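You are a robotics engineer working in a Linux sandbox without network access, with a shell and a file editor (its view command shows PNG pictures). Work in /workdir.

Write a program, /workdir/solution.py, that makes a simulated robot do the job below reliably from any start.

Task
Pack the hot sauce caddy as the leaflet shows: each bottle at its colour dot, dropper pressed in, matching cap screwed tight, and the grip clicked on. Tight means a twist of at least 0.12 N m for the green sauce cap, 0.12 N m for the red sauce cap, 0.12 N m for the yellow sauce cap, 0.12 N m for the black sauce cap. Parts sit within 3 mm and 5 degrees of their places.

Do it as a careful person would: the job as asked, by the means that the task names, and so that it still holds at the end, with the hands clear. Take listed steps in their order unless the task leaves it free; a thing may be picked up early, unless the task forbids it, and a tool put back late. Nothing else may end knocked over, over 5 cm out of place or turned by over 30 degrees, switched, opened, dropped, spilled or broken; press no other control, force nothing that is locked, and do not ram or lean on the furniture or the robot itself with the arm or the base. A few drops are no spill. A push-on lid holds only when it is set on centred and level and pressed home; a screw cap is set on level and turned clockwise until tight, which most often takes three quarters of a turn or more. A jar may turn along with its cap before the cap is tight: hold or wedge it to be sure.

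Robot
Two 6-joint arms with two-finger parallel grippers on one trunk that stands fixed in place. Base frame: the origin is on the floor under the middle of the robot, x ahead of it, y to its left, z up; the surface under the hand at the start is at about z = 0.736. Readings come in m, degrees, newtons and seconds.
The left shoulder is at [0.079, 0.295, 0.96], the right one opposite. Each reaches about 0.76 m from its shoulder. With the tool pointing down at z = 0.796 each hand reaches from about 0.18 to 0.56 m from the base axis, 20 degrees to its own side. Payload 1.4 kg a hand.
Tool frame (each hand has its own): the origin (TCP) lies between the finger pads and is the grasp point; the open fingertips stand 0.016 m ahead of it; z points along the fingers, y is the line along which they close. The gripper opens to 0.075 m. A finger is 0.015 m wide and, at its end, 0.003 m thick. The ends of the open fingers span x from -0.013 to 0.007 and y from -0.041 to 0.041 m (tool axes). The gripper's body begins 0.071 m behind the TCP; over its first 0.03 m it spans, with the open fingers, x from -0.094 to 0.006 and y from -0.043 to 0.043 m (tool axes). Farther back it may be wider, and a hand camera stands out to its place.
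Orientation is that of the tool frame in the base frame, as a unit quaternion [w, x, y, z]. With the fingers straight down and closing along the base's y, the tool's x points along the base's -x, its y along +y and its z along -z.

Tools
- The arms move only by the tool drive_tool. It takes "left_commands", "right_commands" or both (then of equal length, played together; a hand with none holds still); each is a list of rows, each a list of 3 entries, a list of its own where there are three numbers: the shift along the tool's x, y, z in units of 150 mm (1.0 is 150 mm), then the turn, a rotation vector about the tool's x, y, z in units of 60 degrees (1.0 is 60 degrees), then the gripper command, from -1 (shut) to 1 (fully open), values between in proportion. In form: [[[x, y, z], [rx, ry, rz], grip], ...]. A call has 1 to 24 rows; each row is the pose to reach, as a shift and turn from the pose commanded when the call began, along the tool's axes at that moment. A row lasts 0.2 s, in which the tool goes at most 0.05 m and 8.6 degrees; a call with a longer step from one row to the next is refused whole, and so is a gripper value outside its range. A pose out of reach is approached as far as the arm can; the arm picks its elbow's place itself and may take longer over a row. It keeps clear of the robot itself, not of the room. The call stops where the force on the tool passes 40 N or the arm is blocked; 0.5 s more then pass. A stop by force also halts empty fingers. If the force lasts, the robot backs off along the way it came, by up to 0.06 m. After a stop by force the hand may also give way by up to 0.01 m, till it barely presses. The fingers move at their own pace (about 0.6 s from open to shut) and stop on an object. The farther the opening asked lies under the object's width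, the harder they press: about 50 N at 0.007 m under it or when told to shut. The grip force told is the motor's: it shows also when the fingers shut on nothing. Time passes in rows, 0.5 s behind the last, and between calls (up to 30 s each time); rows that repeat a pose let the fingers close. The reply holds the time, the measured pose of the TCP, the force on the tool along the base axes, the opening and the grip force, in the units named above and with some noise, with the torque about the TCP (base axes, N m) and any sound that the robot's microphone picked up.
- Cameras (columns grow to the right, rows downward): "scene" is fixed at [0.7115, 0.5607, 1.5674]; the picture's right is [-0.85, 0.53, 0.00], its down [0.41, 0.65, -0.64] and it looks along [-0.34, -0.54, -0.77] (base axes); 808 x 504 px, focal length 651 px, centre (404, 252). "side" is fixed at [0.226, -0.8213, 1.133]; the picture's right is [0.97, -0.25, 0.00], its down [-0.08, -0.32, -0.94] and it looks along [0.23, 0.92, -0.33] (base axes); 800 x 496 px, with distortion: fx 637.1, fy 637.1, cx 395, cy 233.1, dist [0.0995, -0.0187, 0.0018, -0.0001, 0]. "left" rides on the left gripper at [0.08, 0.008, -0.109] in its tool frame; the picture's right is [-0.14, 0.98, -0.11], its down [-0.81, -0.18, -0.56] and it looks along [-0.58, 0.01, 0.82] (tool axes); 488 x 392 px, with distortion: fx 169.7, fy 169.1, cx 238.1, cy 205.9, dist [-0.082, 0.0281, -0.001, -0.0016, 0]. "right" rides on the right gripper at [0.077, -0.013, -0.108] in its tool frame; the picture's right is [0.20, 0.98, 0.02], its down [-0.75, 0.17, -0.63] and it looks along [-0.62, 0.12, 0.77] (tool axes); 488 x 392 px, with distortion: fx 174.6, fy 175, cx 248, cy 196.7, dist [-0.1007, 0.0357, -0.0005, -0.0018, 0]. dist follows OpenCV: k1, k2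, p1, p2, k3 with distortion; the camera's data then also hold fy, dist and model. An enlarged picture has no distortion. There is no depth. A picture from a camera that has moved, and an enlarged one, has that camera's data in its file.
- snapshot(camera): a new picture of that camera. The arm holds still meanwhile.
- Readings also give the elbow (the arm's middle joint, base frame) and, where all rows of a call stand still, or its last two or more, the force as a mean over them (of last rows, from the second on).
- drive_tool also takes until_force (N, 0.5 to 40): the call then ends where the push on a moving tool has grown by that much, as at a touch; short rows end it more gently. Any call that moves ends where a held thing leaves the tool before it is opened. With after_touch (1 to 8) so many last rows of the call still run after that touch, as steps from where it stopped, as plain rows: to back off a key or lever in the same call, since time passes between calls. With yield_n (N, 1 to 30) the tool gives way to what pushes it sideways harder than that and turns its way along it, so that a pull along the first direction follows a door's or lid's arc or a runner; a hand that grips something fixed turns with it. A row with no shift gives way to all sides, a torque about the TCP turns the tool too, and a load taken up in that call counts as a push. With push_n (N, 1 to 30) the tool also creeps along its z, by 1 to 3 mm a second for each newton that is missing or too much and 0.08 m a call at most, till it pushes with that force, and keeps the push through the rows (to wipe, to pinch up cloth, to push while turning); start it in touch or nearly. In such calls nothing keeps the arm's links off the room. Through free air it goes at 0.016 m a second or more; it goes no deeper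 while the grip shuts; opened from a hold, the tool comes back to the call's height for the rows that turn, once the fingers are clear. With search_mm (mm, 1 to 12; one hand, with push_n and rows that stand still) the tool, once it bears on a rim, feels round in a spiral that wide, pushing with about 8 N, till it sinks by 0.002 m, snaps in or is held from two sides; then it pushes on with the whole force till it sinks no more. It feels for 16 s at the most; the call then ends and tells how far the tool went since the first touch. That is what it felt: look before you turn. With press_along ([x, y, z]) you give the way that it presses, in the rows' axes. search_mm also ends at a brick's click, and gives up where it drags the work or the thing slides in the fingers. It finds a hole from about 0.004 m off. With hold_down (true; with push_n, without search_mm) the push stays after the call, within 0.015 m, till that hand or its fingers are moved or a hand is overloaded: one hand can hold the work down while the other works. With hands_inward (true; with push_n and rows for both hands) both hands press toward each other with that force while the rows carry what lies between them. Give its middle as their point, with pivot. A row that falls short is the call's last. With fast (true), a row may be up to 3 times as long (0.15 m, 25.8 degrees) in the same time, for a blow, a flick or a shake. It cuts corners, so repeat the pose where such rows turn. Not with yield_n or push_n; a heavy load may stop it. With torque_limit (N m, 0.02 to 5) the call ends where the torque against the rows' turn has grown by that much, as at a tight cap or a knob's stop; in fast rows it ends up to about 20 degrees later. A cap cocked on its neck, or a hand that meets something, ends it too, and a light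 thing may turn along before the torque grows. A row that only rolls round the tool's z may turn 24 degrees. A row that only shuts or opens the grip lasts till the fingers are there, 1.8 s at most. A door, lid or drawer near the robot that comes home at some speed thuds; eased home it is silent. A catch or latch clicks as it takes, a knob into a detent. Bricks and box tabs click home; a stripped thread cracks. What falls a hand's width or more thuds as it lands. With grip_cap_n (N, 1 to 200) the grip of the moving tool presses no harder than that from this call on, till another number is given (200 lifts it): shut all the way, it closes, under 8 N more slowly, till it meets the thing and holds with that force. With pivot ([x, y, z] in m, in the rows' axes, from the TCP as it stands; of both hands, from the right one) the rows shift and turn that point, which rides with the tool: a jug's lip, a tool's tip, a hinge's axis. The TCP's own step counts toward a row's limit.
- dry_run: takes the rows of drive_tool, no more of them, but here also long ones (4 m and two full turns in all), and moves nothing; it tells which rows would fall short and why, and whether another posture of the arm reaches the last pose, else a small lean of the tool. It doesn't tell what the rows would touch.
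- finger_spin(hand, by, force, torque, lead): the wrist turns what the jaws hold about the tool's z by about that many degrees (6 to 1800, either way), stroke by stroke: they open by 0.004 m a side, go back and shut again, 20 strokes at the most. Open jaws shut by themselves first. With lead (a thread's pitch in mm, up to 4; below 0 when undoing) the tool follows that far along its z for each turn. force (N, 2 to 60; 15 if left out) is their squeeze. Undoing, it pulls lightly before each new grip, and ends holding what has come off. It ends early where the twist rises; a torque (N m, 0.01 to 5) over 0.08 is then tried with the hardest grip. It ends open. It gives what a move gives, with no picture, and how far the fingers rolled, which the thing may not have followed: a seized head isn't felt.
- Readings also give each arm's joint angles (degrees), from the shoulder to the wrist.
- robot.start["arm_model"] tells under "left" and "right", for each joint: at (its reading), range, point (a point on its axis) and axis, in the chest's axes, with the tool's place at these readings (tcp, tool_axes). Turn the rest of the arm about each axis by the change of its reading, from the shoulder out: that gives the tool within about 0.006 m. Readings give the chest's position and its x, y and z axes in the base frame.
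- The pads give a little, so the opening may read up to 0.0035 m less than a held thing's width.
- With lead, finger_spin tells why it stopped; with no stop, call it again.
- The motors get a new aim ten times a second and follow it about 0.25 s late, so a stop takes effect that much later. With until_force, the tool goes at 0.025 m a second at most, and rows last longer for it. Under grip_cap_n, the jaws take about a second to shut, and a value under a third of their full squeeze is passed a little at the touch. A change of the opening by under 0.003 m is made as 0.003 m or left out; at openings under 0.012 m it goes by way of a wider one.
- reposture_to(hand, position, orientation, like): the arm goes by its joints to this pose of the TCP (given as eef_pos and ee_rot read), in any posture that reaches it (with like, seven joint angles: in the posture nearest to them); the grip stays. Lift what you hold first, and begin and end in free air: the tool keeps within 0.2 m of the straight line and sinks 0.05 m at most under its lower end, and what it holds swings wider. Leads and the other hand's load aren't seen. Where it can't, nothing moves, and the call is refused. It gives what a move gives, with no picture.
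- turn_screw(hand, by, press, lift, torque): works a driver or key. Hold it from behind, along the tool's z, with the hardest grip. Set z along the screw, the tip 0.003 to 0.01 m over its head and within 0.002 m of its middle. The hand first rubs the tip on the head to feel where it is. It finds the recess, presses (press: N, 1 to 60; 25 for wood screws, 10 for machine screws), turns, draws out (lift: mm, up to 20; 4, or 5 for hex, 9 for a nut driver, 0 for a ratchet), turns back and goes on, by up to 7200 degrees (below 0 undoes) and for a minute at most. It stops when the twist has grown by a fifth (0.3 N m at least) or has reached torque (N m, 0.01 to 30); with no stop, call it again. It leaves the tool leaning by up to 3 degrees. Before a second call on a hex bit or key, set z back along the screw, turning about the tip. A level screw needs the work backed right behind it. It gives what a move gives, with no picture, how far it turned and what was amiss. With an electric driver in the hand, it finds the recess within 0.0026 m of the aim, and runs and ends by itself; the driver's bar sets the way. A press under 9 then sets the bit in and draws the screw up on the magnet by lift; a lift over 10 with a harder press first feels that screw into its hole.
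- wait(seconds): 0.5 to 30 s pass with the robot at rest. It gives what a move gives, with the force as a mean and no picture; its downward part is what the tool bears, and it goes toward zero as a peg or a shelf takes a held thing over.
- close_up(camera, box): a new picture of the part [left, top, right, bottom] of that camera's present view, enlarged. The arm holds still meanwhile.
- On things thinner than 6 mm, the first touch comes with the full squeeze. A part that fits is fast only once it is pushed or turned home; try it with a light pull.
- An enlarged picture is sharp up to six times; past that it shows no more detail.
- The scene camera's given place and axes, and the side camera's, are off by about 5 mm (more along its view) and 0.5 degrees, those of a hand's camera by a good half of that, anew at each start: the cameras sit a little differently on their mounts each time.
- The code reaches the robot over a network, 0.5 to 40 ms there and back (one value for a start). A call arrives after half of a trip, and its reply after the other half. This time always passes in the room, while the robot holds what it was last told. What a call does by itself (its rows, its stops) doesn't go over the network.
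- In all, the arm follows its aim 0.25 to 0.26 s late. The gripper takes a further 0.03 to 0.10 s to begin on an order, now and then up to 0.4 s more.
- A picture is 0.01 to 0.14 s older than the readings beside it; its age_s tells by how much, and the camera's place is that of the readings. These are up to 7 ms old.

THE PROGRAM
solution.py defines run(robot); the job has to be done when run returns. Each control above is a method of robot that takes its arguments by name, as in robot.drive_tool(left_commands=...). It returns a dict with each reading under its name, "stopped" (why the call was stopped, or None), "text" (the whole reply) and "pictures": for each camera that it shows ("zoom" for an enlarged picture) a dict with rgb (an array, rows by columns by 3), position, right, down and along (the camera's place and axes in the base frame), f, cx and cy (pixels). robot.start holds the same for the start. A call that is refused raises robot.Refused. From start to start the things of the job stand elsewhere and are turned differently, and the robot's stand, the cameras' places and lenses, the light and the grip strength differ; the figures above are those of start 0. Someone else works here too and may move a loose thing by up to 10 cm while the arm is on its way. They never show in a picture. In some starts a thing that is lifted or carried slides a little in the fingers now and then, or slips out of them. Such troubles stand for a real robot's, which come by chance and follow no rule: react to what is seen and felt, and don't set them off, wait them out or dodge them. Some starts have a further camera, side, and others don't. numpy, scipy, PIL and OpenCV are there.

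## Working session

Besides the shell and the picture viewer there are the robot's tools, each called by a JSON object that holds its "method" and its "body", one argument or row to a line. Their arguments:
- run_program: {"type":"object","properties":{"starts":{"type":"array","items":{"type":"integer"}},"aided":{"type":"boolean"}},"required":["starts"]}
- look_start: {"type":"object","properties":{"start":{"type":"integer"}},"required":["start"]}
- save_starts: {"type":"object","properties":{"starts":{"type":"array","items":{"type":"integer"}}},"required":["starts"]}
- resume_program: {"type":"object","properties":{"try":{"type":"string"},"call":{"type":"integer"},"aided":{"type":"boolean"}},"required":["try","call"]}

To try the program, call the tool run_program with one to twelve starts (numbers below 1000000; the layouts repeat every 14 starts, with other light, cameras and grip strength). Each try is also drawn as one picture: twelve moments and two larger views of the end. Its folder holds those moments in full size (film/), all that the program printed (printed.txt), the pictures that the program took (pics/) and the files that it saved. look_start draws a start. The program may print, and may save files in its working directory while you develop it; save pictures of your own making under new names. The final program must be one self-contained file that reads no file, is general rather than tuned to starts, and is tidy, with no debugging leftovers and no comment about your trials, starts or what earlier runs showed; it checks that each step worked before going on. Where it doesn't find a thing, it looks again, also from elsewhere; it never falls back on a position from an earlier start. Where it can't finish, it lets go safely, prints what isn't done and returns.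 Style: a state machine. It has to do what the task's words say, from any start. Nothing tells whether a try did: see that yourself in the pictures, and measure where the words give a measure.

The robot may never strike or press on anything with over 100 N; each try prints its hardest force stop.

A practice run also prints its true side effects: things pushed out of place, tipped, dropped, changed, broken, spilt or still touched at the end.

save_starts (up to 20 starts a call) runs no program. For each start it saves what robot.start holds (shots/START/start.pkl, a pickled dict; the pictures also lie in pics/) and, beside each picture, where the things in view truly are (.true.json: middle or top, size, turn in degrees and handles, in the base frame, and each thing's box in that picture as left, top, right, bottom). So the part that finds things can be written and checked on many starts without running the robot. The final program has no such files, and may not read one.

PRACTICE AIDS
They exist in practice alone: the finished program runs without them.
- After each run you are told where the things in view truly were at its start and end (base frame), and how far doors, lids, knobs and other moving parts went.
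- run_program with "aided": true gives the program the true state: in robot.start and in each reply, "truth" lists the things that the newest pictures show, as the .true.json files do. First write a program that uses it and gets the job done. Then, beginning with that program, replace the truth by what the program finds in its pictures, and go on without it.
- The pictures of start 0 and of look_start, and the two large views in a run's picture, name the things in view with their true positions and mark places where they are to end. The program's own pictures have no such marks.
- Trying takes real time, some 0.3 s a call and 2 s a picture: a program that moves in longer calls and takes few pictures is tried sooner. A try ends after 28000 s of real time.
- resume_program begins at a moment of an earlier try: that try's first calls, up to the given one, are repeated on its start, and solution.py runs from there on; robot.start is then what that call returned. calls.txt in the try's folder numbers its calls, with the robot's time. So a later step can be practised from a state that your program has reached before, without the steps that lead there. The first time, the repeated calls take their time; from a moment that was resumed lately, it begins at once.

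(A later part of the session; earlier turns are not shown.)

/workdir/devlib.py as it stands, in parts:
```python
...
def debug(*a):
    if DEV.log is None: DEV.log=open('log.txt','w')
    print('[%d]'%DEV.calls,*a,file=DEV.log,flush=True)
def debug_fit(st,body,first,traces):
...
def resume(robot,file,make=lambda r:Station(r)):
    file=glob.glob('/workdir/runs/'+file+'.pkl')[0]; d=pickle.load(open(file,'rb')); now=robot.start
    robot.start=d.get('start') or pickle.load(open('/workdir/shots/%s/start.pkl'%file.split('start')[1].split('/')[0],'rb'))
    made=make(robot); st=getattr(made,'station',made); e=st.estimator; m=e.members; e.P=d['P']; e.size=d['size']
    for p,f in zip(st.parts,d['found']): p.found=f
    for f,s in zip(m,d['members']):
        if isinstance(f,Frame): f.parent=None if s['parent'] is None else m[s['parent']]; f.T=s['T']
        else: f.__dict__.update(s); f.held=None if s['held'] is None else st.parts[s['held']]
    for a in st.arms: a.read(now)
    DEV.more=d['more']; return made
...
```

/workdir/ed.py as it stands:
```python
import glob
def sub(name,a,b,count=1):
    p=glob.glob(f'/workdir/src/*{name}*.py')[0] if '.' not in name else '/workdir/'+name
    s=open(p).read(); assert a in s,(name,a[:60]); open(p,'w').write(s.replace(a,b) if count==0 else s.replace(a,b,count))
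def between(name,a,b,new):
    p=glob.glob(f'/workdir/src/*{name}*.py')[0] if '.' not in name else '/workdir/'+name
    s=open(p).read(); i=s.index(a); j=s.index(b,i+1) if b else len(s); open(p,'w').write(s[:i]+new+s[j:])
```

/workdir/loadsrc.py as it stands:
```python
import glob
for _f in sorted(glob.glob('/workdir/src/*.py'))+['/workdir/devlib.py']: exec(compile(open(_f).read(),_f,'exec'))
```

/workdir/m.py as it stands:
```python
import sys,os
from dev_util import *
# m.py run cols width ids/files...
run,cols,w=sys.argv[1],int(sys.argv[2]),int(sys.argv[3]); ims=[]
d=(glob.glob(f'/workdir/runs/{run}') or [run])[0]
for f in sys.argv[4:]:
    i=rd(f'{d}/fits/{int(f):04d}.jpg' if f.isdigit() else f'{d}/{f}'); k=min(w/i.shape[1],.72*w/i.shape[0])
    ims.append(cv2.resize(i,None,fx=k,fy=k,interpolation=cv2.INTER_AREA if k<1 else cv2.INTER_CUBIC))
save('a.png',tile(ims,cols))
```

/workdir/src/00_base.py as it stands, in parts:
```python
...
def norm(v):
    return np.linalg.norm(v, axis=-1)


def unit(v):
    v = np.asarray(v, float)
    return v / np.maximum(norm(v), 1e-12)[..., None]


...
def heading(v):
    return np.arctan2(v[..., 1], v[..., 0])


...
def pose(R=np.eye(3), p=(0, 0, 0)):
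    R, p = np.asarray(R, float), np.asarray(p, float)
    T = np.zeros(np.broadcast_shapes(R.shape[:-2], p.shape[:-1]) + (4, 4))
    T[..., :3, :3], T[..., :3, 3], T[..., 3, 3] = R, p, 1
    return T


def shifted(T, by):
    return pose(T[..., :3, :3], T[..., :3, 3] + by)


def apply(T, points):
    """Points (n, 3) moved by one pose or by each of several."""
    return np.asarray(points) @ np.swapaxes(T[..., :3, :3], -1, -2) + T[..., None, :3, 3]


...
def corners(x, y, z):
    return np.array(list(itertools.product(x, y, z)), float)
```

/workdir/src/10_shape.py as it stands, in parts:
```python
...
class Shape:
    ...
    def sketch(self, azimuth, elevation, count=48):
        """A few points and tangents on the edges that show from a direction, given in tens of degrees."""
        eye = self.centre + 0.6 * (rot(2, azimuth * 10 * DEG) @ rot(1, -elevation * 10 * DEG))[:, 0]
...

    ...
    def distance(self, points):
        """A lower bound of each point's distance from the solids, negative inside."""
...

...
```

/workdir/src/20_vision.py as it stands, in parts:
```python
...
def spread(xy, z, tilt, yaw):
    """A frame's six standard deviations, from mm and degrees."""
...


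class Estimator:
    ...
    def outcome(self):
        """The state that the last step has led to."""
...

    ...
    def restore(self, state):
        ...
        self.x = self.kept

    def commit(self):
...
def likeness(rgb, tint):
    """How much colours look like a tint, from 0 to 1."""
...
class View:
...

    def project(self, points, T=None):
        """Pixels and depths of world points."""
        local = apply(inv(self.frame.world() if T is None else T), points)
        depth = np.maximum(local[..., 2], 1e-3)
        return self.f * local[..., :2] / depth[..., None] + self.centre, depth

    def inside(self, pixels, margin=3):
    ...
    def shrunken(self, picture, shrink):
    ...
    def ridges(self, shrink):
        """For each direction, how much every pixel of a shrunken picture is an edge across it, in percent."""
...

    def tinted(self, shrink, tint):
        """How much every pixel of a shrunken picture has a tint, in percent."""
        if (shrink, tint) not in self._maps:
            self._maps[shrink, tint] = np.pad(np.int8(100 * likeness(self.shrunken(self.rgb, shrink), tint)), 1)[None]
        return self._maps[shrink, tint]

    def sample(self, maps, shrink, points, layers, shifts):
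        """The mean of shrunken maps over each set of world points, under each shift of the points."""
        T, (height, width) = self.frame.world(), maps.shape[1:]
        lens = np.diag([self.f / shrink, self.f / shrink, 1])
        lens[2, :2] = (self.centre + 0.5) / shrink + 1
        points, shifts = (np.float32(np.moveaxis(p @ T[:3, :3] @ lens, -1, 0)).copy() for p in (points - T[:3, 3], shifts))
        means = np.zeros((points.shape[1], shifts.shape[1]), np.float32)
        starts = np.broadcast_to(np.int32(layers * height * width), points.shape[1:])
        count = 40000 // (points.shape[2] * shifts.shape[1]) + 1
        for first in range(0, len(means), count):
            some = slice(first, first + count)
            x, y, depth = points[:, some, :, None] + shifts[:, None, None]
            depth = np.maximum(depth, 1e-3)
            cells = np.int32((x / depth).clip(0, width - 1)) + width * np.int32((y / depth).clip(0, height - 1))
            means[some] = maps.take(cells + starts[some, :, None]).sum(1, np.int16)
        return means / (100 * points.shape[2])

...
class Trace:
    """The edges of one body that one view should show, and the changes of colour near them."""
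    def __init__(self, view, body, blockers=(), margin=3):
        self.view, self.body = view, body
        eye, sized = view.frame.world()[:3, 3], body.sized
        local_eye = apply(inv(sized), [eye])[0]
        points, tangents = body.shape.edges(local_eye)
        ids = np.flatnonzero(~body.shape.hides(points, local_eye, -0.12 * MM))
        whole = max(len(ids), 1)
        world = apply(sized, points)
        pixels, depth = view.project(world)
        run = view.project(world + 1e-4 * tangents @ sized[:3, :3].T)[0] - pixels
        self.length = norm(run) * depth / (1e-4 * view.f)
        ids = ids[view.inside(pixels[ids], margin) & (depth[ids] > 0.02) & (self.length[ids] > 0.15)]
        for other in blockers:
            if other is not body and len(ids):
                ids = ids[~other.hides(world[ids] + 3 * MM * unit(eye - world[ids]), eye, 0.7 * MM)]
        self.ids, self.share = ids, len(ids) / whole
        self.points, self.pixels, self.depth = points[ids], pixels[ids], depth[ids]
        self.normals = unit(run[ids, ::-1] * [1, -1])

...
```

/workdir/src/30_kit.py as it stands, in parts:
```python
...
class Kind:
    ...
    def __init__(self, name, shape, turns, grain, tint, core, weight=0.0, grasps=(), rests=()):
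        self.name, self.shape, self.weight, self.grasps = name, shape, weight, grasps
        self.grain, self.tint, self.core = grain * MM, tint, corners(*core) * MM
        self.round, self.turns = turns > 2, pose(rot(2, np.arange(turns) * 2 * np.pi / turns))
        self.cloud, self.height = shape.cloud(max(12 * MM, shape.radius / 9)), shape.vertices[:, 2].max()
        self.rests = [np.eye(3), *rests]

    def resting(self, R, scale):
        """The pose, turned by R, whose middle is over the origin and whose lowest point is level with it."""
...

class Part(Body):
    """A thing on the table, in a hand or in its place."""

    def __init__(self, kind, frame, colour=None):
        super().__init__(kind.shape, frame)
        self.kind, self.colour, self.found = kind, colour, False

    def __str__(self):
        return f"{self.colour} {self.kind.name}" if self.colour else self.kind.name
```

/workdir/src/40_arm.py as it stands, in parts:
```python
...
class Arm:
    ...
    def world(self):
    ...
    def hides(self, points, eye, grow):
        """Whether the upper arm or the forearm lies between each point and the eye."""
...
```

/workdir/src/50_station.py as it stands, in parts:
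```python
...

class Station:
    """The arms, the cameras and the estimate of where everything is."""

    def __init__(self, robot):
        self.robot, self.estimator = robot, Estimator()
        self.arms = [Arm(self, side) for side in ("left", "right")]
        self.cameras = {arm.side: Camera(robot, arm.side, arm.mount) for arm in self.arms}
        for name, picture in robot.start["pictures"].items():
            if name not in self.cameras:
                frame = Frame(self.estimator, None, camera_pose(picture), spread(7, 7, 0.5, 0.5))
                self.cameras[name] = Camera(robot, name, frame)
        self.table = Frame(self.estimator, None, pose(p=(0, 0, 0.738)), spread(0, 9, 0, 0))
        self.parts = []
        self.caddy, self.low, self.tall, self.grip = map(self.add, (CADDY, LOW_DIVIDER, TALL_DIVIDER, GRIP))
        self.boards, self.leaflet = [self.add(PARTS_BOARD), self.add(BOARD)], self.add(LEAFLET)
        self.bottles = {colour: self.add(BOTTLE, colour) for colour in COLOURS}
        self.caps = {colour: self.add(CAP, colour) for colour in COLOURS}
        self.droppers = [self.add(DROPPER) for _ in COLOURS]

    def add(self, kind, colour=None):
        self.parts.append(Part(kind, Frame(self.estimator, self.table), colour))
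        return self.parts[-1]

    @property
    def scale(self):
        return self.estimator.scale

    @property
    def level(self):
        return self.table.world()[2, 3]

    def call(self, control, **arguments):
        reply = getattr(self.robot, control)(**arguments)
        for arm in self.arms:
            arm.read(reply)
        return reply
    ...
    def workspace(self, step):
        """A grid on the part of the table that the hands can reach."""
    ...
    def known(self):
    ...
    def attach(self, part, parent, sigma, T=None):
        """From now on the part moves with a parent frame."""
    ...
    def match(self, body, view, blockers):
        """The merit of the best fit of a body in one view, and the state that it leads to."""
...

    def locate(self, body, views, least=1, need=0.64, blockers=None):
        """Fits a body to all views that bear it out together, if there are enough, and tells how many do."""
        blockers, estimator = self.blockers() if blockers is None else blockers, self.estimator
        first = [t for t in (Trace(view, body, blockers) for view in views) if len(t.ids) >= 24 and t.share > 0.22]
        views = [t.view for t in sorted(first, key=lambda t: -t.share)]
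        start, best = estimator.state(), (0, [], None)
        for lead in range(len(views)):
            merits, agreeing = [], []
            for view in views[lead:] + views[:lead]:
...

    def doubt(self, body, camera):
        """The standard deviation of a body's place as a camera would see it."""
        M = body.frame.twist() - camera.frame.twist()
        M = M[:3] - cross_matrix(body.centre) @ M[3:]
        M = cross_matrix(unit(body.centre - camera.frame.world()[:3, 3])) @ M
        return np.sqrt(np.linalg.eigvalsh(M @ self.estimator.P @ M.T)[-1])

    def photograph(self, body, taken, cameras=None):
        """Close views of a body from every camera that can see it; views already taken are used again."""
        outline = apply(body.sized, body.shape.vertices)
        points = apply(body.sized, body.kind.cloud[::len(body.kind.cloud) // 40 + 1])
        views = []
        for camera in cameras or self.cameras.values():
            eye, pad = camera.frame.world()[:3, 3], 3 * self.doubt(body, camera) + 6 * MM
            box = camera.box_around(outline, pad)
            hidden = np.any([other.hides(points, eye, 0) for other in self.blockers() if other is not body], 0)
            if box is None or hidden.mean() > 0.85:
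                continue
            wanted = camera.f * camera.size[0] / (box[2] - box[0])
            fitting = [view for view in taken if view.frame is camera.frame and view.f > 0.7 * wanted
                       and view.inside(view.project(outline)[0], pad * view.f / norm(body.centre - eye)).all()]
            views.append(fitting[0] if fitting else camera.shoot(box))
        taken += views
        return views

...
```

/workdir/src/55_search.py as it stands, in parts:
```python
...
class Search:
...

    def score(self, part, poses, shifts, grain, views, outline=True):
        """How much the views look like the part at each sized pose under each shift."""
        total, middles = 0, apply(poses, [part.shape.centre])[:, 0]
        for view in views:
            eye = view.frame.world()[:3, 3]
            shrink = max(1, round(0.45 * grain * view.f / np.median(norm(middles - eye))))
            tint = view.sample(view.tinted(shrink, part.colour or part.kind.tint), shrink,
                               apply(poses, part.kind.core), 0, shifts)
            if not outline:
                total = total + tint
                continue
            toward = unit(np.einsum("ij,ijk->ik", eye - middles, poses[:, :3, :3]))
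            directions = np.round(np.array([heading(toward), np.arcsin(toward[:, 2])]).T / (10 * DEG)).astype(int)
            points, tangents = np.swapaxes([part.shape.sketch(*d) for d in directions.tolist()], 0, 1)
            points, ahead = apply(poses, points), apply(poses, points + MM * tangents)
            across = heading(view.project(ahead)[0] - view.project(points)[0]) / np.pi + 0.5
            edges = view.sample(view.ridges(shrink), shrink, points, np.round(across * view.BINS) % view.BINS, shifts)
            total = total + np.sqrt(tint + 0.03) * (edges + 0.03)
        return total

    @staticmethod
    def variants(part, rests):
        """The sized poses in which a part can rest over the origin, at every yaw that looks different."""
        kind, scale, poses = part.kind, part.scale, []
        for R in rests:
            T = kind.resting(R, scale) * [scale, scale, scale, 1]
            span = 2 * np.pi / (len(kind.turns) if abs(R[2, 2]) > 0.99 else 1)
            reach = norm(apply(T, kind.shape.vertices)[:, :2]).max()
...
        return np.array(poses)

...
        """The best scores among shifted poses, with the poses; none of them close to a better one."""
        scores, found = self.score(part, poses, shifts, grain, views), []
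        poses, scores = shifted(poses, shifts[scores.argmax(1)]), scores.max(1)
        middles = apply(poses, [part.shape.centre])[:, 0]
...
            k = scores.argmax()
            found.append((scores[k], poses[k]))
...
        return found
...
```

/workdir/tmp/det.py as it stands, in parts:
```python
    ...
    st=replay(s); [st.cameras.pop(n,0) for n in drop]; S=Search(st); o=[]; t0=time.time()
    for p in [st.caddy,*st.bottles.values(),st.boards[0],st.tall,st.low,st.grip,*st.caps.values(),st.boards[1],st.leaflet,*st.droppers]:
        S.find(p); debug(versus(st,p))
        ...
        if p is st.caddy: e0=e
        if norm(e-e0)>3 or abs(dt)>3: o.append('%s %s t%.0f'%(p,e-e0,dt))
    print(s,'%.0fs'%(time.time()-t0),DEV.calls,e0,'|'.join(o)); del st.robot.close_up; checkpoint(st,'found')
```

```bash
cd /workdir && python3 - <<'EOF'
from ed import *
sub('station','''self.boards, self.leaflet = [self.add(PARTS_BOARD), self.add(BOARD)], self.add(LEAFLET)''','self.boards = [self.add(PARTS_BOARD), self.add(BOARD)]')
sub('station','''for _ in COLOURS]
''','''for _ in COLOURS]
        self.leaflet = self.add(LEAFLET)
''')
sub('devlib.py',"e.P=d['P']","e.P=np.pad(d['P'],(0,len(e.x)-len(d['P'])))")
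EOF
cd tmp; (python3 det.py - 0 1 2 3 4 5 6 >o1 2>&1 & python3 det.py - 7 8 9 10 11 12 >o2 2>&1; wait; cat o1 o2)
```

```text
0 13s 67 [2.1 2.3 1.7] pa [ 544 -204] y15|green cap [-0.2 -0.9 -2.2] t180|yellow cap [-0.2 -1.0 -2.1] t180|black cap [-0.0 -1.7 -2.1] t180|bo [429 232] y1 [199 228]|le [707  47] y7
1 13s 75 [2.3 1.9 1.1] MISSING parts board|green cap [-0.1 -0.3 -2.7] t180|yellow cap [ 0.0 -0.3 -3.0] t180|black cap [ 0.3 -0.1 -2.9] t179|bo [ 514 -241] y168 [268 206]|le [702 -93] y5
2 13s 68 [2.4 2.2 0.9] pa [ 427 -256] y-15|green cap [ 0.0 -2.1 -1.2] t180|red cap [-0.7 -1.6 -1.4] t180|yellow cap [-0.9 -1.0 -1.2] t180|black cap [-0.6 -1.7 -1.3] t180|bo [425 196] y164 [242 220]|le [ 633 -154] y-6|dropper [1.9 1.7 2.2] t1|dropper [2.4 1.3 1.7] t1|dropper [2.2 2.2 2.4] t1|dropper [1.0 4.4 3.7] t1
3 13s 68 [ 2.6 -3.7  2.3] pa [ 497 -171] y-9|green cap [-0.9 -1.0 -3.6] t180|yellow cap [-1.4 -1.0 -3.3] t180|black cap [-1.4 -0.9 -3.4] t180|bo [545 283] y175 [333 230]|le [692  69] y2
4 14s 67 [0.0 3.5 1.2] pa [ 448 -266] y-1|green cap [-0.8 -0.1 -2.5] t180|black cap [-0.9 -0.1 -2.8] t180|bo [438 188] y15 [248 178]|le [628 -74] y2
5 18s 87 [-1.9  2.7  2.3] pa [ 482 -195] y8|MISSING low divider|grip [0.8 3.3 1.7] t0|red cap [ 0.4 -3.9  0.3] t0|yellow cap [ 0.9 -1.9 -0.9] t180|black cap [ 1.5 -2.7 -1.0] t180|bo [532 238] y-3 [272 194]|le [713  20] y0|dropper [1.7 3.6 3.1] t0|dropper [0.3 4.6 3.2] t1|dropper [0.2 3.9 3.5] t1|dropper [-0.9  1.7  3.1] t1
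6 13s 69 [ 3.6 -1.6 -0.3] pa [ 536 -182] y-10|yellow cap [-1.0  1.3 -1.6] t180|bo [416 246] y21 [195 229]|le [702  31] y7|dropper [-0.5  0.9 -1.9] t180|dropper [-0.7  0.7  0.6] t172
7 18s 92 [ 3.5 -0.1 -1.2] yellow bottle [ -95.9 -153.0   59.9] t-92|MISSING black bottle|pa [ 476 -232] y4|green cap [-0.3  0.7 -2.0] t180|yellow cap [ 0.2  1.0 -2.2] t180|black cap [-0.2  0.7 -2.2] t180|bo [462 226] y6 [275 207]|le [674  46] y4
8 13s 65 [ 4.3  0.3 -0.9] pa [ 452 -322] y-6|green cap [-0.7 -0.7 -1.3] t180|red cap [-1.3  0.2 -1.9] t180|yellow cap [-1.3 -0.3 -1.7] t180|black cap [-1.5 -0.1 -1.8] t179|bo [450 156] y170 [226 203]|le [ 643 -195] y-6|dropper [ 0.5 -0.0  3.1] t1
9 13s 68 [ 4.6  2.5 -0.4] pa [ 476 -195] y-17|green cap [-2.1  0.3 -1.3] t180|red cap [-3.3  0.8  1.0] t0|yellow cap [-2.0 -0.3 -1.4] t180|black cap [-2.0  0.0 -1.5] t180|bo [450 262] y175 [188 209]|le [697  13] y-4
10 24s 109 [1.2 1.2 2.7] pa [536 -78] y20|black cap [ 0.3 -1.5 -3.5] t180|bo [449 396] y5 [328 219]|le [707 242] y5|dropper [ 131.8 -355.2    2.1] t108|MISSING dropper
11 14s 75 [ 4.1  2.8 -1.4] MISSING parts board|green cap [ 0.2  0.2 -1.4] t179|black cap [-0.2  1.1 -1.5] t179|bo [ 460 -166] y10 [267 207]|le [794 739] y-128|dropper [ 0.1 -0.1 -0.5] t101
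12 16s 95 [1.8 0.6 1.2] green bottle [-144.8   53.0   55.9] t-92|black bottle [147.7 -48.1 -56.0] t92|pa [ 451 -318] y-15|green cap [ 0.8  1.7 -2.5] t180|yellow cap [ 0.6  1.3 -2.5] t180|black cap [ 1.2  1.7 -2.5] t180|bo [438 163] y90 [214 267]|le [ 654 -120] y-6
```

```bash
cd /workdir/tmp; grep -h "leaflet" d{0,1,5,10,11}/log.txt | grep cand | cut -c1-70; grep -h "fit parts" d*/log.txt | cut -c1-130 | head -14; grep "low div" d5/log.txt | cut -c1-150;  grep "dropper" d10/log.txt | cut -c1-150 | sed -n 7,18p; python3 ../m.py /workdir/tmp/d1 2 800 21 22 23 24
```

```text
[52] candidate leaflet 0.98 [707.4  47.2 737.6] 0
[60] candidate leaflet 1.69 [702.3 -93.8 741.4] 0
[72] candidate leaflet 1.10 [713.2  20.0 750.3] 0
[50] candidate leaflet 1.75 [707.1 242.2 748.6] 0
[59] candidate leaflet 1.20 [794.2 739.3 743.1] 0
[24]   fit parts board x2 7 #21 le 0.72/1.0 d2.0 #22 ri !0.36/0.8 d2.1 #23 sc 0.76/1.0 d1.7 #24 si !0.41/1.0 d2.8
[24]   fit parts board x2 0 #21 le !0.53/0.9 d0.0 #22 ri !0.54/1.0 d0.0 #23 sc !0.46/0.9 d0.0 #24 si !0.55/1.0 d0.0
[28]   fit parts board x2 0 #25 le !0.30/0.8 d0.0 #26 ri !0.27/1.0 d0.0 #27 sc !0.17/1.0 d0.0 #28 si !0.22/1.0 d0.0
[32]   fit parts board x2 0 #29 le !0.36/0.9 d0.0 #30 ri !0.25/1.0 d0.0 #31 sc !0.17/0.9 d0.0 #32 si !0.24/1.0 d0.0
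[24]   fit parts board x2 38 #21 le 0.71/1.0 d1.4 #22 ri 0.78/0.9 d2.1 #23 sc 0.75/1.0 d2.3 #24 si 0.65/0.9 d1.8
[24]   fit parts board x2 0 #19 le !0.57/0.8 d0.0 #20 ri !0.47/1.0 d0.0 #21 sc !0.69/1.0 d0.0 #22 si !0.44/1.0 d0.0
[28]   fit parts board x2 0 #23 le !0.29/0.7 d0.0 #24 ri !0.34/0.9 d0.0 #25 sc !0.33/1.0 d0.0 #26 si !0.29/1.0 d0.0
[32]   fit parts board x2 0 #27 le !0.22/0.8 d0.0 #28 ri !0.36/0.7 d0.0 #29 sc !0.22/0.9 d0.0 #30 si !0.30/0.7 d0.0
[51]   fit parts board x2 7 #46 le !0.58/1.0 d0.7 #47 ri 0.76/1.0 d0.7 #48 sc 0.67/1.0 d0.9 #49 si 0.66/1.0 d1.1
[24]   fit parts board x2 6 #21 le 0.68/0.9 d2.3 #22 ri 0.78/1.0 d3.7 #23 sc 0.65/0.9 d1.6 #24 si !0.58/0.9 d2.3
[24]   fit parts board x2 4 #21 le !0.49/0.9 d3.0 #22 ri 0.68/0.8 d4.0 #23 sc 0.79/1.0 d4.7 #24 si !0.48/0.9 d2.4
[24]   fit parts board x2 4 #21 le 0.68/0.6 d1.8 #22 ri 0.77/1.0 d2.6 #23 sc !0.52/0.9 d1.6 #24 si !0.54/1.0 d3.4
[24]   fit parts board x2 9 #20 le 0.68/0.8 d1.0 #21 ri 0.66/0.8 d1.3 #22 sc 0.77/1.0 d1.7 #23 si !0.58/0.9 d1.1
[24]   fit parts board x2 16 #21 le 0.67/1.0 d1.5 #22 ri 0.63/0.9 d2.8 #23 sc 0.67/1.0 d1.8 #24 si !0.54/1.0 d1.4
[28] candidate low divider 0.70 [ 581.5 -195.2  760.0] 0
[30]   fit low divider x2 0 #28 sc !0.18/0.7 d0.0
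[30] candidate low divider 0.67 [ 644.5 -349.6  758.6] 0
[32]   fit low divider x2 0 #29 ri !0.30/0.9 d0.0 #30 sc !0.06/0.8 d0.0
[32] candidate low divider 0.65 [ 592.2 -224.0  758.6] 0
[34]   fit low divider x2 0 #31 sc !0.17/0.8 d0.0
[34] candidate low divider 0.63 [ 625.1 -304.6  761.3] 0
[36]   fit low divider x2 0 #32 ri !0.26/0.8 d0.0 #33 sc !0.13/1.0 d0.0
[36] candidate low divider 0.75 [456.9 344.6 754.0] 90
[40]   fit low divider x2 0 #34 le !0.36/1.0 d0.0 #35 ri !0.29/1.0 d0.0 #36 sc !0.17/0.7 d0.0 #37 si !0.22/1.0 d0.0
[40] candidate low divider 0.73 [439.1 202.1 754.0] 90
[44]   fit low divider x2 0 #38 le !0.27/1.0 d0.0 #39 ri !0.30/1.0 d0.0 #40 sc !0.20/1.0 d0.0 #41 si !0.16/1.0 d0.0
[44] candidate low divider 0.66 [601.1 290.8 754.0] 90
[48]   fit low divider x2 0 #42 le !0.25/0.8 d0.0 #43 ri !0.47/0.5 d0.0 #44 sc !0.40/0.5 d0.0 #45 si !0.19/0.9 d0.0
[48] candidate low divider 0.66 [373.0 182.7 751.3] 90
[52]   fit low divider x2 0 #46 le !0.52/1.0 d0.0 #47 ri !0.45/1.0 d0.0 #48 sc !0.11/1.0 d0.0 #49 si !0.12/1.0 d0.0
[52] low divider [349.2 184.6 751.3] yaw -94.4 tilt 90.0 | true [ 516.0 -196.0  780.0] yaw 98.0 tilt 0
[58] candidate dropper 1.06 [ 672.4 -439.9  769.7] 122
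[62]   fit dropper x2 0 #59 le !0.54/1.0 d0.0 #60 ri !0.33/0.9 d0.0 #61 sc !0.26/1.0 d0.0 #62 si !0.54/1.0 d0.0
[62] candidate dropper 1.05 [ 666.4 -427.9  774.7] 122
[66]   fit dropper x2 0 #63 le !0.60/1.0 d0.0 #64 ri !0.12/0.9 d0.0 #65 sc !0.11/1.0 d0.0 #66 si !0.52/1.0 d0.0
[66] candidate dropper 1.00 [ 682.4 -459.4  762.2] 122
[70]   fit dropper x2 0 #67 le !0.45/1.0 d0.0 #68 ri !0.26/0.9 d0.0 #69 sc !0.10/1.0 d0.0 #70 si !0.54/1.0 d0.0
[70] candidate dropper 0.96 [ 684.9 -394.9  774.7] 122
[74]   fit dropper x2 0 #71 le !0.60/1.0 d0.0 #72 ri !0.24/0.9 d0.0 #73 sc !0.10/1.0 d0.0 #74 si !0.43/1.0 d0.0
[74] candidate dropper 1.09 [ 669.4 -433.9  772.2] 122
[78]   fit dropper x2 14 #75 le 0.80/1.0 d6.5 #76 ri !0.19/0.9 d9.1 #77 sc !0.08/1.0 d8.2 #78 si 0.64/1.0 d4.8
[78] dropper [ 665.0 -436.0  769.8] yaw 86.4 tilt 107.7 | true [532.0 -82.0 765.0] yaw 69.0 tilt 0
[78] candidate dropper 1.08 [ 674.9 -444.9  765.9] 122
```

View /workdir/tmp/a.png

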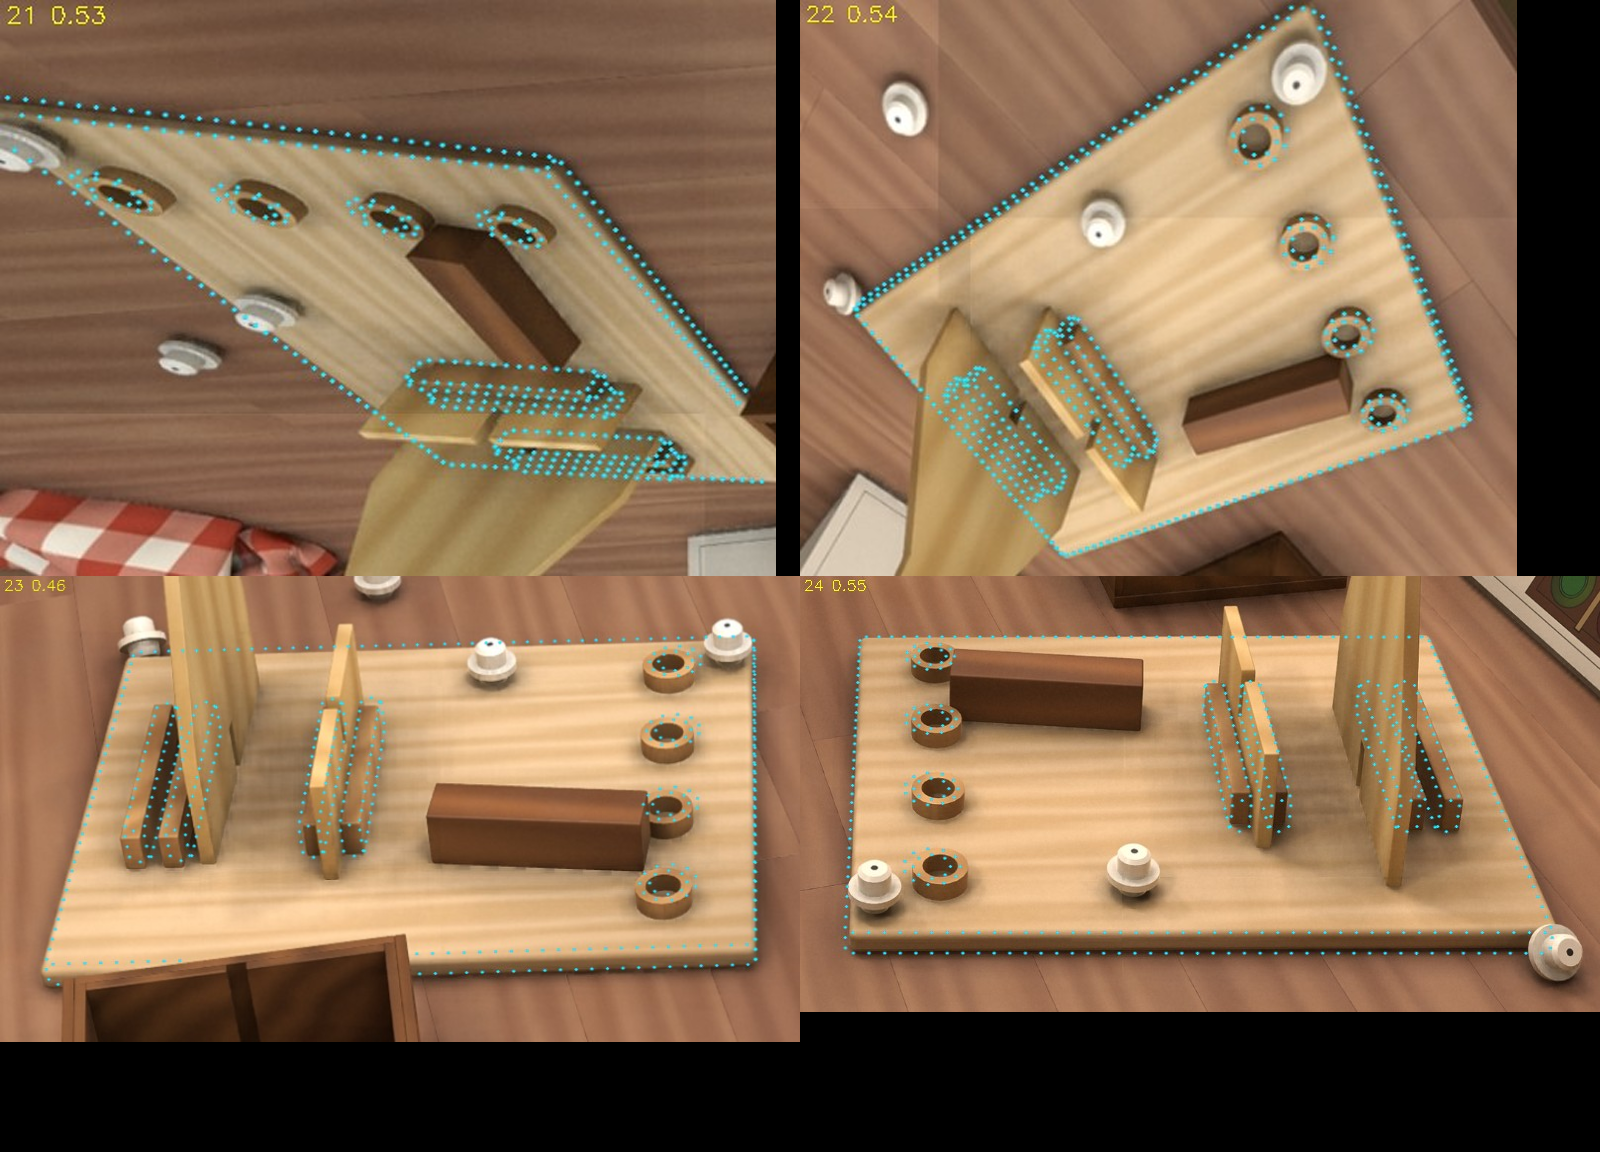

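```bash
cd /workdir && cat > tmp/e.py <<'EOF'
from ed import *
between('station','    def locate','    def doubt','''    def consensus(self, body, views, blockers):
        """The worth of a body's best fit to several views together, the views that agree, and the estimate."""
        traces = [t for t in (Trace(view, body, blockers) for view in views) if len(t.ids) >= 24 and t.share > 0.22]
        views = [t.view for t in sorted(traces, key=lambda t: -t.share)]
        estimator, start, best = self.estimator, self.estimator.state(), (0, [], None)
        for lead in range(len(views)):
            merits, agreeing = [], []
            for view in views[lead:] + views[:lead]:
                merit, state = self.match(body, view, blockers)
                merits.append(merit)
                if merit >= GOOD_FIT:
                    estimator.restore(state)
                    agreeing.append(view)
                elif not agreeing:
                    break
            worth = np.maximum(np.subtract(merits, 0.5), 0).sum()
            if agreeing and worth > best[0]:
                best = worth, agreeing, estimator.x
            estimator.restore(start)
            if min(merits) > GOOD_FIT + 0.1:
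                break
        return best

    def locate(self, body, views, least=1, others=(), blockers=None):
        """Fits a body to the views that bear it out, if there are enough, and tells how many do.

        Unless it fits very well, other poses are tried for it too, and taken if they fit clearly better.
        """
        blockers, estimator, frame = self.blockers() if blockers is None else blockers, self.estimator, body.frame
        worth, agreeing, x = self.consensus(body, views, blockers)
        if len(others) and (len(agreeing) < 2 or worth < 0.39 * len(agreeing)):
            kept, worth = frame.T, 1.12 * worth
            for T in others:
                frame.T = inv(frame.parent.world()) @ T
                rival = self.consensus(body, views, blockers)
                if rival[0] > worth:
                    debug("  rival %.2f > %.2f" % (rival[0], worth))  # DEV
                    kept, (worth, agreeing, x) = frame.T, rival
            frame.T = kept
        first = [t for t in (Trace(view, body, blockers) for view in views) if len(t.ids) >= 24 and t.share > 0.22]  # DEV
        traces = []
        if len(agreeing) >= least:
            estimator.x = x
            traces = self.fit(body, agreeing, 0, blockers)
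        debug_fit(self, body, first, traces)  # DEV
        estimator.restore(estimator.outcome() if traces else estimator.state())
        estimator.commit()
        return len(traces)

    def hidden(self, points, eye, body=None):
        """Whether something that is known, other than a body, lies between each point and the eye."""
        return np.any([other.hides(points, eye, 0) for other in self.blockers() if other is not body], 0)

    def colours(self, points, views, body=None):
        """The colours that the views show at the points."""
        found = [np.zeros((0, 3))]
        for view in views:
            pixels = view.project(points)[0]
            x, y = pixels[view.inside(pixels) & ~self.hidden(points, view.eye, body)].round().astype(int).T
            found.append(view.rgb[y, x])
        return np.vstack(found)

''')
sub('station','''            hidden = np.any([other.hides(points, eye, 0) for other in self.blockers() if other is not body], 0)
            if box is None or hidden.mean() > 0.85:''','''            if box is None or self.hidden(points, eye, body).mean() > 0.85:''')
sub('station','class Station:','GOOD_FIT = 0.64\n\n\nclass Station:')
sub('vision','''    def project(self, points, T=None):''','''    @property
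    def eye(self):
        return self.frame.world()[:3, 3]

    def project(self, points, T=None):''')
sub('vision','eye, sized = view.frame.world()[:3, 3], body.sized','eye, sized = view.eye, body.sized')
between('vision','    def tinted','    def sample','''    def tinted(self, shrink, tint, lone):
        """How much every pixel of a shrunken picture has a tint, in percent; if lone, more than those around."""
        if (shrink, tint, lone) not in self._maps:
            response = 100 * likeness(self.shrunken(self.rgb, shrink), tint)
            response = np.maximum(response - lone * 1.5 * cv2.blur(response, (65, 65)), 0)
            self._maps[shrink, tint, lone] = np.pad(np.int8(response), 1)[None]
        return self._maps[shrink, tint, lone]

''')
sub('kit','        self.rests = [np.eye(3), *rests]','        self.rests, self.small = [np.eye(3), *rests], shape.radius < 0.03')
between('search','    def score',None,'''    def score(self, part, poses, shifts, grain, views, outline=True):
        """How much the views look like the part at each sized pose under each shift."""
        kind, total, middles = part.kind, 0, apply(poses, [part.shape.centre])[:, 0]
        for view in views:
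            shrink = max(1, round(0.45 * grain * view.f / np.median(norm(middles - view.eye))))
            tints = view.tinted(shrink, part.colour or kind.tint, kind.small)
            score = view.sample(tints, shrink, apply(poses, kind.core), 0, shifts)
            if outline:
                toward = unit(np.einsum("ij,ijk->ik", view.eye - middles, poses[:, :3, :3]))
                angles = np.round(np.array([heading(toward), np.arcsin(toward[:, 2])]).T / (10 * DEG)).astype(int)
                points, tangents = np.swapaxes([part.shape.sketch(*a) for a in angles.tolist()], 0, 1)
                points, ahead = apply(poses, points), apply(poses, points + MM * tangents)
                across = heading(view.project(ahead)[0] - view.project(points)[0]) / np.pi + 0.5
                layers = np.round(across * view.BINS) % view.BINS
                score = np.sqrt(score + 0.03) * (view.sample(view.ridges(shrink), shrink, points, layers, shifts) + 0.03)
            total = total + score
        return total / (len(views) + 0.5)

    @staticmethod
    def variants(part, rests):
        """The sized poses in which a part can rest over the origin, at every yaw that looks different."""
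        kind, scale, poses = part.kind, part.scale, []
        for R in rests:
            T = kind.resting(R, scale) * [scale, scale, scale, 1]
            span = 2 * np.pi / (len(kind.turns) if abs(R[2, 2]) > 0.99 else 1)
            reach = norm(apply(T, kind.shape.vertices)[:, :2]).max()
            poses += list(pose(rot(2, np.linspace(0, span, int(0.7 * span * reach / kind.grain) + 1, False))) @ T)
        return np.array([T for T in poses if kind is not LEAFLET or T[0, 0] > 0.5])

    def best(self, part, poses, shifts, grain, views, count=1):
        """The best scores among shifted poses, with the poses; none of them close to a better one."""
        scores, found = self.score(part, poses, shifts, grain, views), []
        poses, scores = shifted(poses, shifts[scores.argmax(1)]), scores.max(1)
        middles = apply(poses, [part.shape.centre])[:, 0]
        while len(found) < count and scores.max() > -np.inf:
            k = scores.argmax()
            found.append((scores[k], poses[k]))
            scores[norm(middles - middles[k]) < 3 * grain + 0.005] = -np.inf
        return found

    def refine(self, part, T, views):
        """The best score near a sized pose, and the best pose; for a small part, one for each way it can rest."""
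        kind, middle, steps = part.kind, apply(T, [part.shape.centre]), np.arange(-2, 3)
        if kind.small:
            views = [view for view in views if view.inside(view.project(middle)[0])[0]
                     and not self.station.hidden(middle, view.eye)[0]] or views
            shifts = corners(2 * steps, 2 * steps, np.arange(6) * 2.5) * MM + [*middle[0, :2], self.station.level]
            scores, poses = zip(*(self.best(part, shifted(self.variants(part, [R]), shifts[0]), shifts - shifts[0],
                                            kind.grain, views)[0] for R in kind.rests))
            return max(scores[0], 0.9 * max(scores)), poses
        for grain in kind.grain * np.array((0.6,) if kind.grasps else (1, 0.7, 0.45, 0.25)):
            moves = steps * grain / 2
            yaws = np.add.outer(moves[1:4] / part.radius, (0, np.pi) if kind.round else 0).ravel()
            sizes = 1 + corners(moves, moves, (0,)) / 0.12 if kind is BOARD else np.ones((1, 3))
            poses = pose(rot(2, yaws), middle)[:, None] @ shifted(T, -middle) @ pose(sizes[:, None] * np.eye(3))
            shifts = corners(moves, moves, moves[1:4] if kind.grasps else (0,))
            score, T = self.best(part, poses.reshape(-1, 4, 4), shifts, grain, views)[0]
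        return score, [T]

    def candidates(self, part, rests, views):
        """Likely scores and sized poses of a part that rests on the table or on a board."""
        kind, station = part.kind, self.station
        tiles, steps = station.workspace(8 * kind.grain), (np.arange(8) - 3.5) * kind.grain
        shifts = corners(steps, steps, (0,) if kind in GROUNDED else (0, BOARD_TOP * MM * station.scale))
        variants = self.variants(part, rests)
        specks = pose(np.eye(3) * 0.01, tiles + apply(variants[0], kind.core).mean(0) * UP)
        tints = self.score(part, specks, shifts, kind.grain, views, outline=False).max(1)
        poses = shifted(variants, tiles[tints >= 0.15 * tints.max(), None]).reshape(-1, 4, 4)
        rough = [T for _, T in self.best(part, poses, shifts, kind.grain, views, 40) if self.vacant(part, T)]
        return [self.refine(part, T, views) for T in rough[:24 if kind.small else 6]]

    def vacant(self, part, T):
        """Whether a part at a sized pose would stay out of the things that are known."""
        points = apply(T, np.vstack([part.kind.core, [part.shape.centre]]))
        return all(other.shape.distance(apply(inv(other.sized), points)).min() > 0 for other in self.station.known()
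                   if other.kind.grasps or part.kind in GROUNDED)

    def confirm(self, part, poses):
        """Whether close views bear out a part at one of some sized poses; if so, it is located there."""
        station, sizes = self.station, norm(poses[0][:3, :3].T)
        T, *others = np.array(poses) / [*sizes, 1]
        sigma = spread(3, 3, 0.15 / part.radius, 0.2 / part.radius)
        if part.kind in GROUNDED:
            T[2, 3], sigma = station.level, spread(3, 0, 0, 2) if station.known() else spread(20, 0, 0, 5)
        station.attach(part, station.table, sigma, T)
        if not part.kind.grasps:
            part.offset = np.diag([*sizes / part.scale, 1])
            return True
        colours = station.colours(apply(part.sized, part.kind.core), self.views)
        if part.colour and max(COLOURS, key=lambda colour: likeness(colours, colour).sum()) != part.colour:
            return False
        views = station.photograph(part, [])
        clear = sum(Trace(view, part, station.blockers()).share > 0.55 for view in views)
        return station.locate(part, views, clear // 2 + 1, others) > 0

    def find(self, part):
        """Finds a part wherever it stands or lies. Until something is known, the cameras don't agree closely."""
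        groups = [self.views] if self.station.known() else [[view] for view in self.views]
        upright, *others = part.kind.rests
        for rests in [[upright]] + [others] * (len(others) > 0 and not part.kind.small):
            found = [candidate for views in groups for candidate in self.candidates(part, rests, views)]
            for score, poses in sorted(found, key=lambda candidate: -candidate[0])[:4]:
                debug("candidate", part, "%.2f" % score, poses[0][:3, 3] / MM)  # DEV
                if score > 0.12 and self.confirm(part, poses):
                    part.found = True
                    return
''')
sub('kit','''

class Part(Body)''','''GROUNDED = (CADDY, BOARD, PARTS_BOARD, LEAFLET)


class Part(Body)''')
sub('tmp/det.py',"st.boards[0],st.tall,st.low,st.grip,*st.caps.values(),st.boards[1],st.leaflet,*st.droppers","st.grip,st.tall,st.low,*st.caps.values(),*st.boards,st.leaflet,*st.droppers")
sub('tmp/det.py',"norm(e-e0)>3","norm(e-e0)>6")
EOF
python3 tmp/e.py; cd tmp; (python3 det.py - 0 1 2 3 4 5 6 >o1 2>&1 & python3 det.py - 7 8 9 10 11 12 >o2 2>&1; wait; cat o1 o2)
```

```text
0 16s 63 [2.1 2.3 1.7] MISSING green bottle|pa [ 543 -203] y15|bo [442 235] y1 [226 227]|le [706  46] y7
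1 15s 63 [2.3 1.9 1.1] pa [ 515 -240] y-13|bo [516 206] y10 [265 236]|le [704 -96] y4
2 13s 61 [2.4 2.2 0.9] pa [ 426 -257] y-15|bo [447 189] y164 [293 220]|le [ 632 -155] y-6
3 23s 86 [ 2.6 -3.7  2.3] pa [ 497 -172] y-9|bo [519 284] y175 [273 234]|le [694  70] y4|MISSING dropper|MISSING dropper|MISSING dropper
4 16s 64 [0.0 3.5 1.2] pa [ 449 -267] y-2|bo [442 174] y14 [248 209]|le [630 -73] y3
5 22s 83 [-1.9  2.7  2.3] MISSING low divider|pa [ 482 -194] y8|bo [533 239] y-3 [268 193]|le [712  17] y0
6 16s 62 [ 3.6 -1.6 -0.3] MISSING green bottle|pa [ 537 -179] y-10|bo [456 262] y21 [284 231]|le [707  29] y6
7 17s 63 [ 3.5 -0.1 -1.2] MISSING yellow bottle|pa [ 477 -232] y4|MISSING board|le [675  45] y4
8 15s 61 [ 4.4  0.6 -0.5] pa [ 452 -322] y-6|bo [463 155] y169 [253 204]|le [ 644 -195] y-6
9 17s 63 [ 4.6  2.5 -0.4] pa [ 477 -192] y-16|bo [484 261] y175 [267 208]|le [698  15] y-4|dropper [0.0 0.9 2.6] t4
10 26s 87 [1.2 1.2 2.7] pa [535 -78] y19|bo [428 396] y5 [283 220]|le [704 239] y4|MISSING dropper|MISSING dropper
11 18s 63 [ 4.1  2.7 -1.4] pa [ 461 -166] y10|bo [433 272] y5 [290 218]|le [614 103] y2
12 15s 68 [1.8 0.6 1.2] pa [ 451 -317] y-15|bo [439 163] y1 [268 217]|le [ 652 -120] y-6
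```

```bash
cd /workdir/tmp; grep -h "green bottle" d0/log.txt | head -3| cut -c1-130;  grep -h "yellow bottle" d7/log.txt | tail -6| cut -c1-130; grep "low div" d5/log.txt | head -3| cut -c1-150;  grep "dropper" d3/log.txt | cut -c1-150 | sed -n 1,9p;grep "dropper" d10/log.txt | cut -c1-150 | sed -n 7,14p; grep -h "cand.* board" d*/log.txt | awk '{printf "%s %s,",$4,$5}'; grep -h "cand.* leaf" d*/log.txt | awk '{printf "%s,",$4}'
```

```text
[4] candidate green bottle 0.25 [447.3 284.6 747.4]
[8]   fit green bottle x2 0 #5 le !0.92/1.0 d0.0 #6 ri !0.35/1.0 d0.0 #7 sc !0.85/1.0 d0.0 #8 si !0.60/1.0 d0.0
[8] candidate green bottle 0.08 [428.6 290.1 749.0]
[12] candidate yellow bottle 0.18 [617.6 347.1 770.5]
[16]   fit yellow bottle x2 0 #13 le !0.65/1.0 d0.0 #14 ri !0.45/0.9 d0.0 #15 sc !0.34/1.0 d0.0 #16 si !0.25/1.0 d0.0
[16] candidate yellow bottle 0.11 [726.2 356.0 770.5]
[16] candidate yellow bottle 0.10 [696.3 363.5 770.5]
[16] candidate yellow bottle 0.08 [610.2 436.2 782.3]
[16] yellow bottle [687.1 356.1 769.2] yaw -172.6 tilt 91.0 | true [684.0 357.0 769.0] yaw -83.0 tilt 92
[28] candidate low divider 0.15 [ 643.1 -349.6  761.1]
[30]   fit low divider x2 0 #28 ri !0.29/0.9 d0.0 #29 sc !0.07/0.8 d0.0
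[30] candidate low divider 0.15 [ 580.1 -195.2  761.1]
[48] candidate dropper 0.18 [ 636.2 -231.2  735.7]
[50]   fit dropper x2 1 #48 ri 0.86/1.0 d1.5 #49 sc 0.92/1.0 d1.7
[50] dropper [ 635.5 -232.3  744.3] yaw 11.3 tilt 1.3 | true [ 633.0 -229.0  742.0] yaw 44.0 tilt 0
[50] candidate dropper 0.18 [ 593.7 -559.2  745.8]
[53]   fit dropper x2 0 #50 le !0.58/1.0 d0.0 #51 ri !0.26/1.0 d0.0 #52 si !0.36/1.0 d0.0
[53] candidate dropper 0.17 [ 603.7 -586.8  735.8]
[56]   fit dropper x2 0 #53 le !0.60/1.0 d0.0 #54 ri !0.17/1.0 d0.0 #55 si !0.45/1.0 d0.0
[56] candidate dropper 0.16 [ 616.7 -533.7  745.8]
[59]   fit dropper x2 0 #56 le !0.71/1.0 d0.0 #57 ri !0.09/1.0 d0.0 #58 si !0.40/1.0 d0.0
[55] candidate dropper 0.19 [ 668.7 -443.7  751.6]
[59]   fit dropper x2 0 #56 le !0.67/1.0 d0.0 #57 ri !0.18/0.9 d0.0 #58 sc !0.23/1.0 d0.0 #59 si !0.48/1.0 d0.0
[59] candidate dropper 0.19 [ 658.7 -419.7  761.6]
[63]   fit dropper x2 0 #60 le !0.70/1.0 d0.0 #61 ri !0.17/0.9 d0.0 #62 sc !0.09/1.0 d0.0 #63 si !0.51/1.0 d0.0
[63] candidate dropper 0.16 [ 681.7 -464.7  759.1]
[67]   fit dropper x2 0 #64 le !0.39/1.0 d0.0 #65 ri !0.34/1.0 d0.0 #66 sc !0.27/1.0 d0.0 #67 si !0.35/1.0 d0.0
[67] candidate dropper 0.16 [ 646.2 -450.7  761.6]
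[71]   fit dropper x2 0 #68 le !0.36/1.0 d0.0 #69 ri !0.43/1.0 d0.0 #70 sc !0.38/1.0 d0.0 #71 si !0.34/1.0 d0.0
board 0.18,0.20 [442.8,board 0.22,0.22 [516.2,board 0.21,0.17 [428.2,board 0.22,0.27 [433.8,board 0.18,0.23 [440.0,board 0.19,0.22 [447.2,board 0.15,0.18 [520.0,board 0.20,0.17 [442.7,board 0.19,0.21 [533.7,board 0.21,0.25 [456.5,board 0.18,0.11 [407.0,0.10 [,0.09 [446.0,0.09 [,board 0.21,0.19 [464.0,board 0.13,0.18 [484.9,0.19,0.34,0.32,0.21,0.30,0.28,0.28,0.23,0.23,0.20,0.27,0.22,0.27,
```

```bash
cd /workdir/tmp; python3 ../m.py /workdir/tmp/d7 4 400 13 14 15 16
```

```text
(no output)
```

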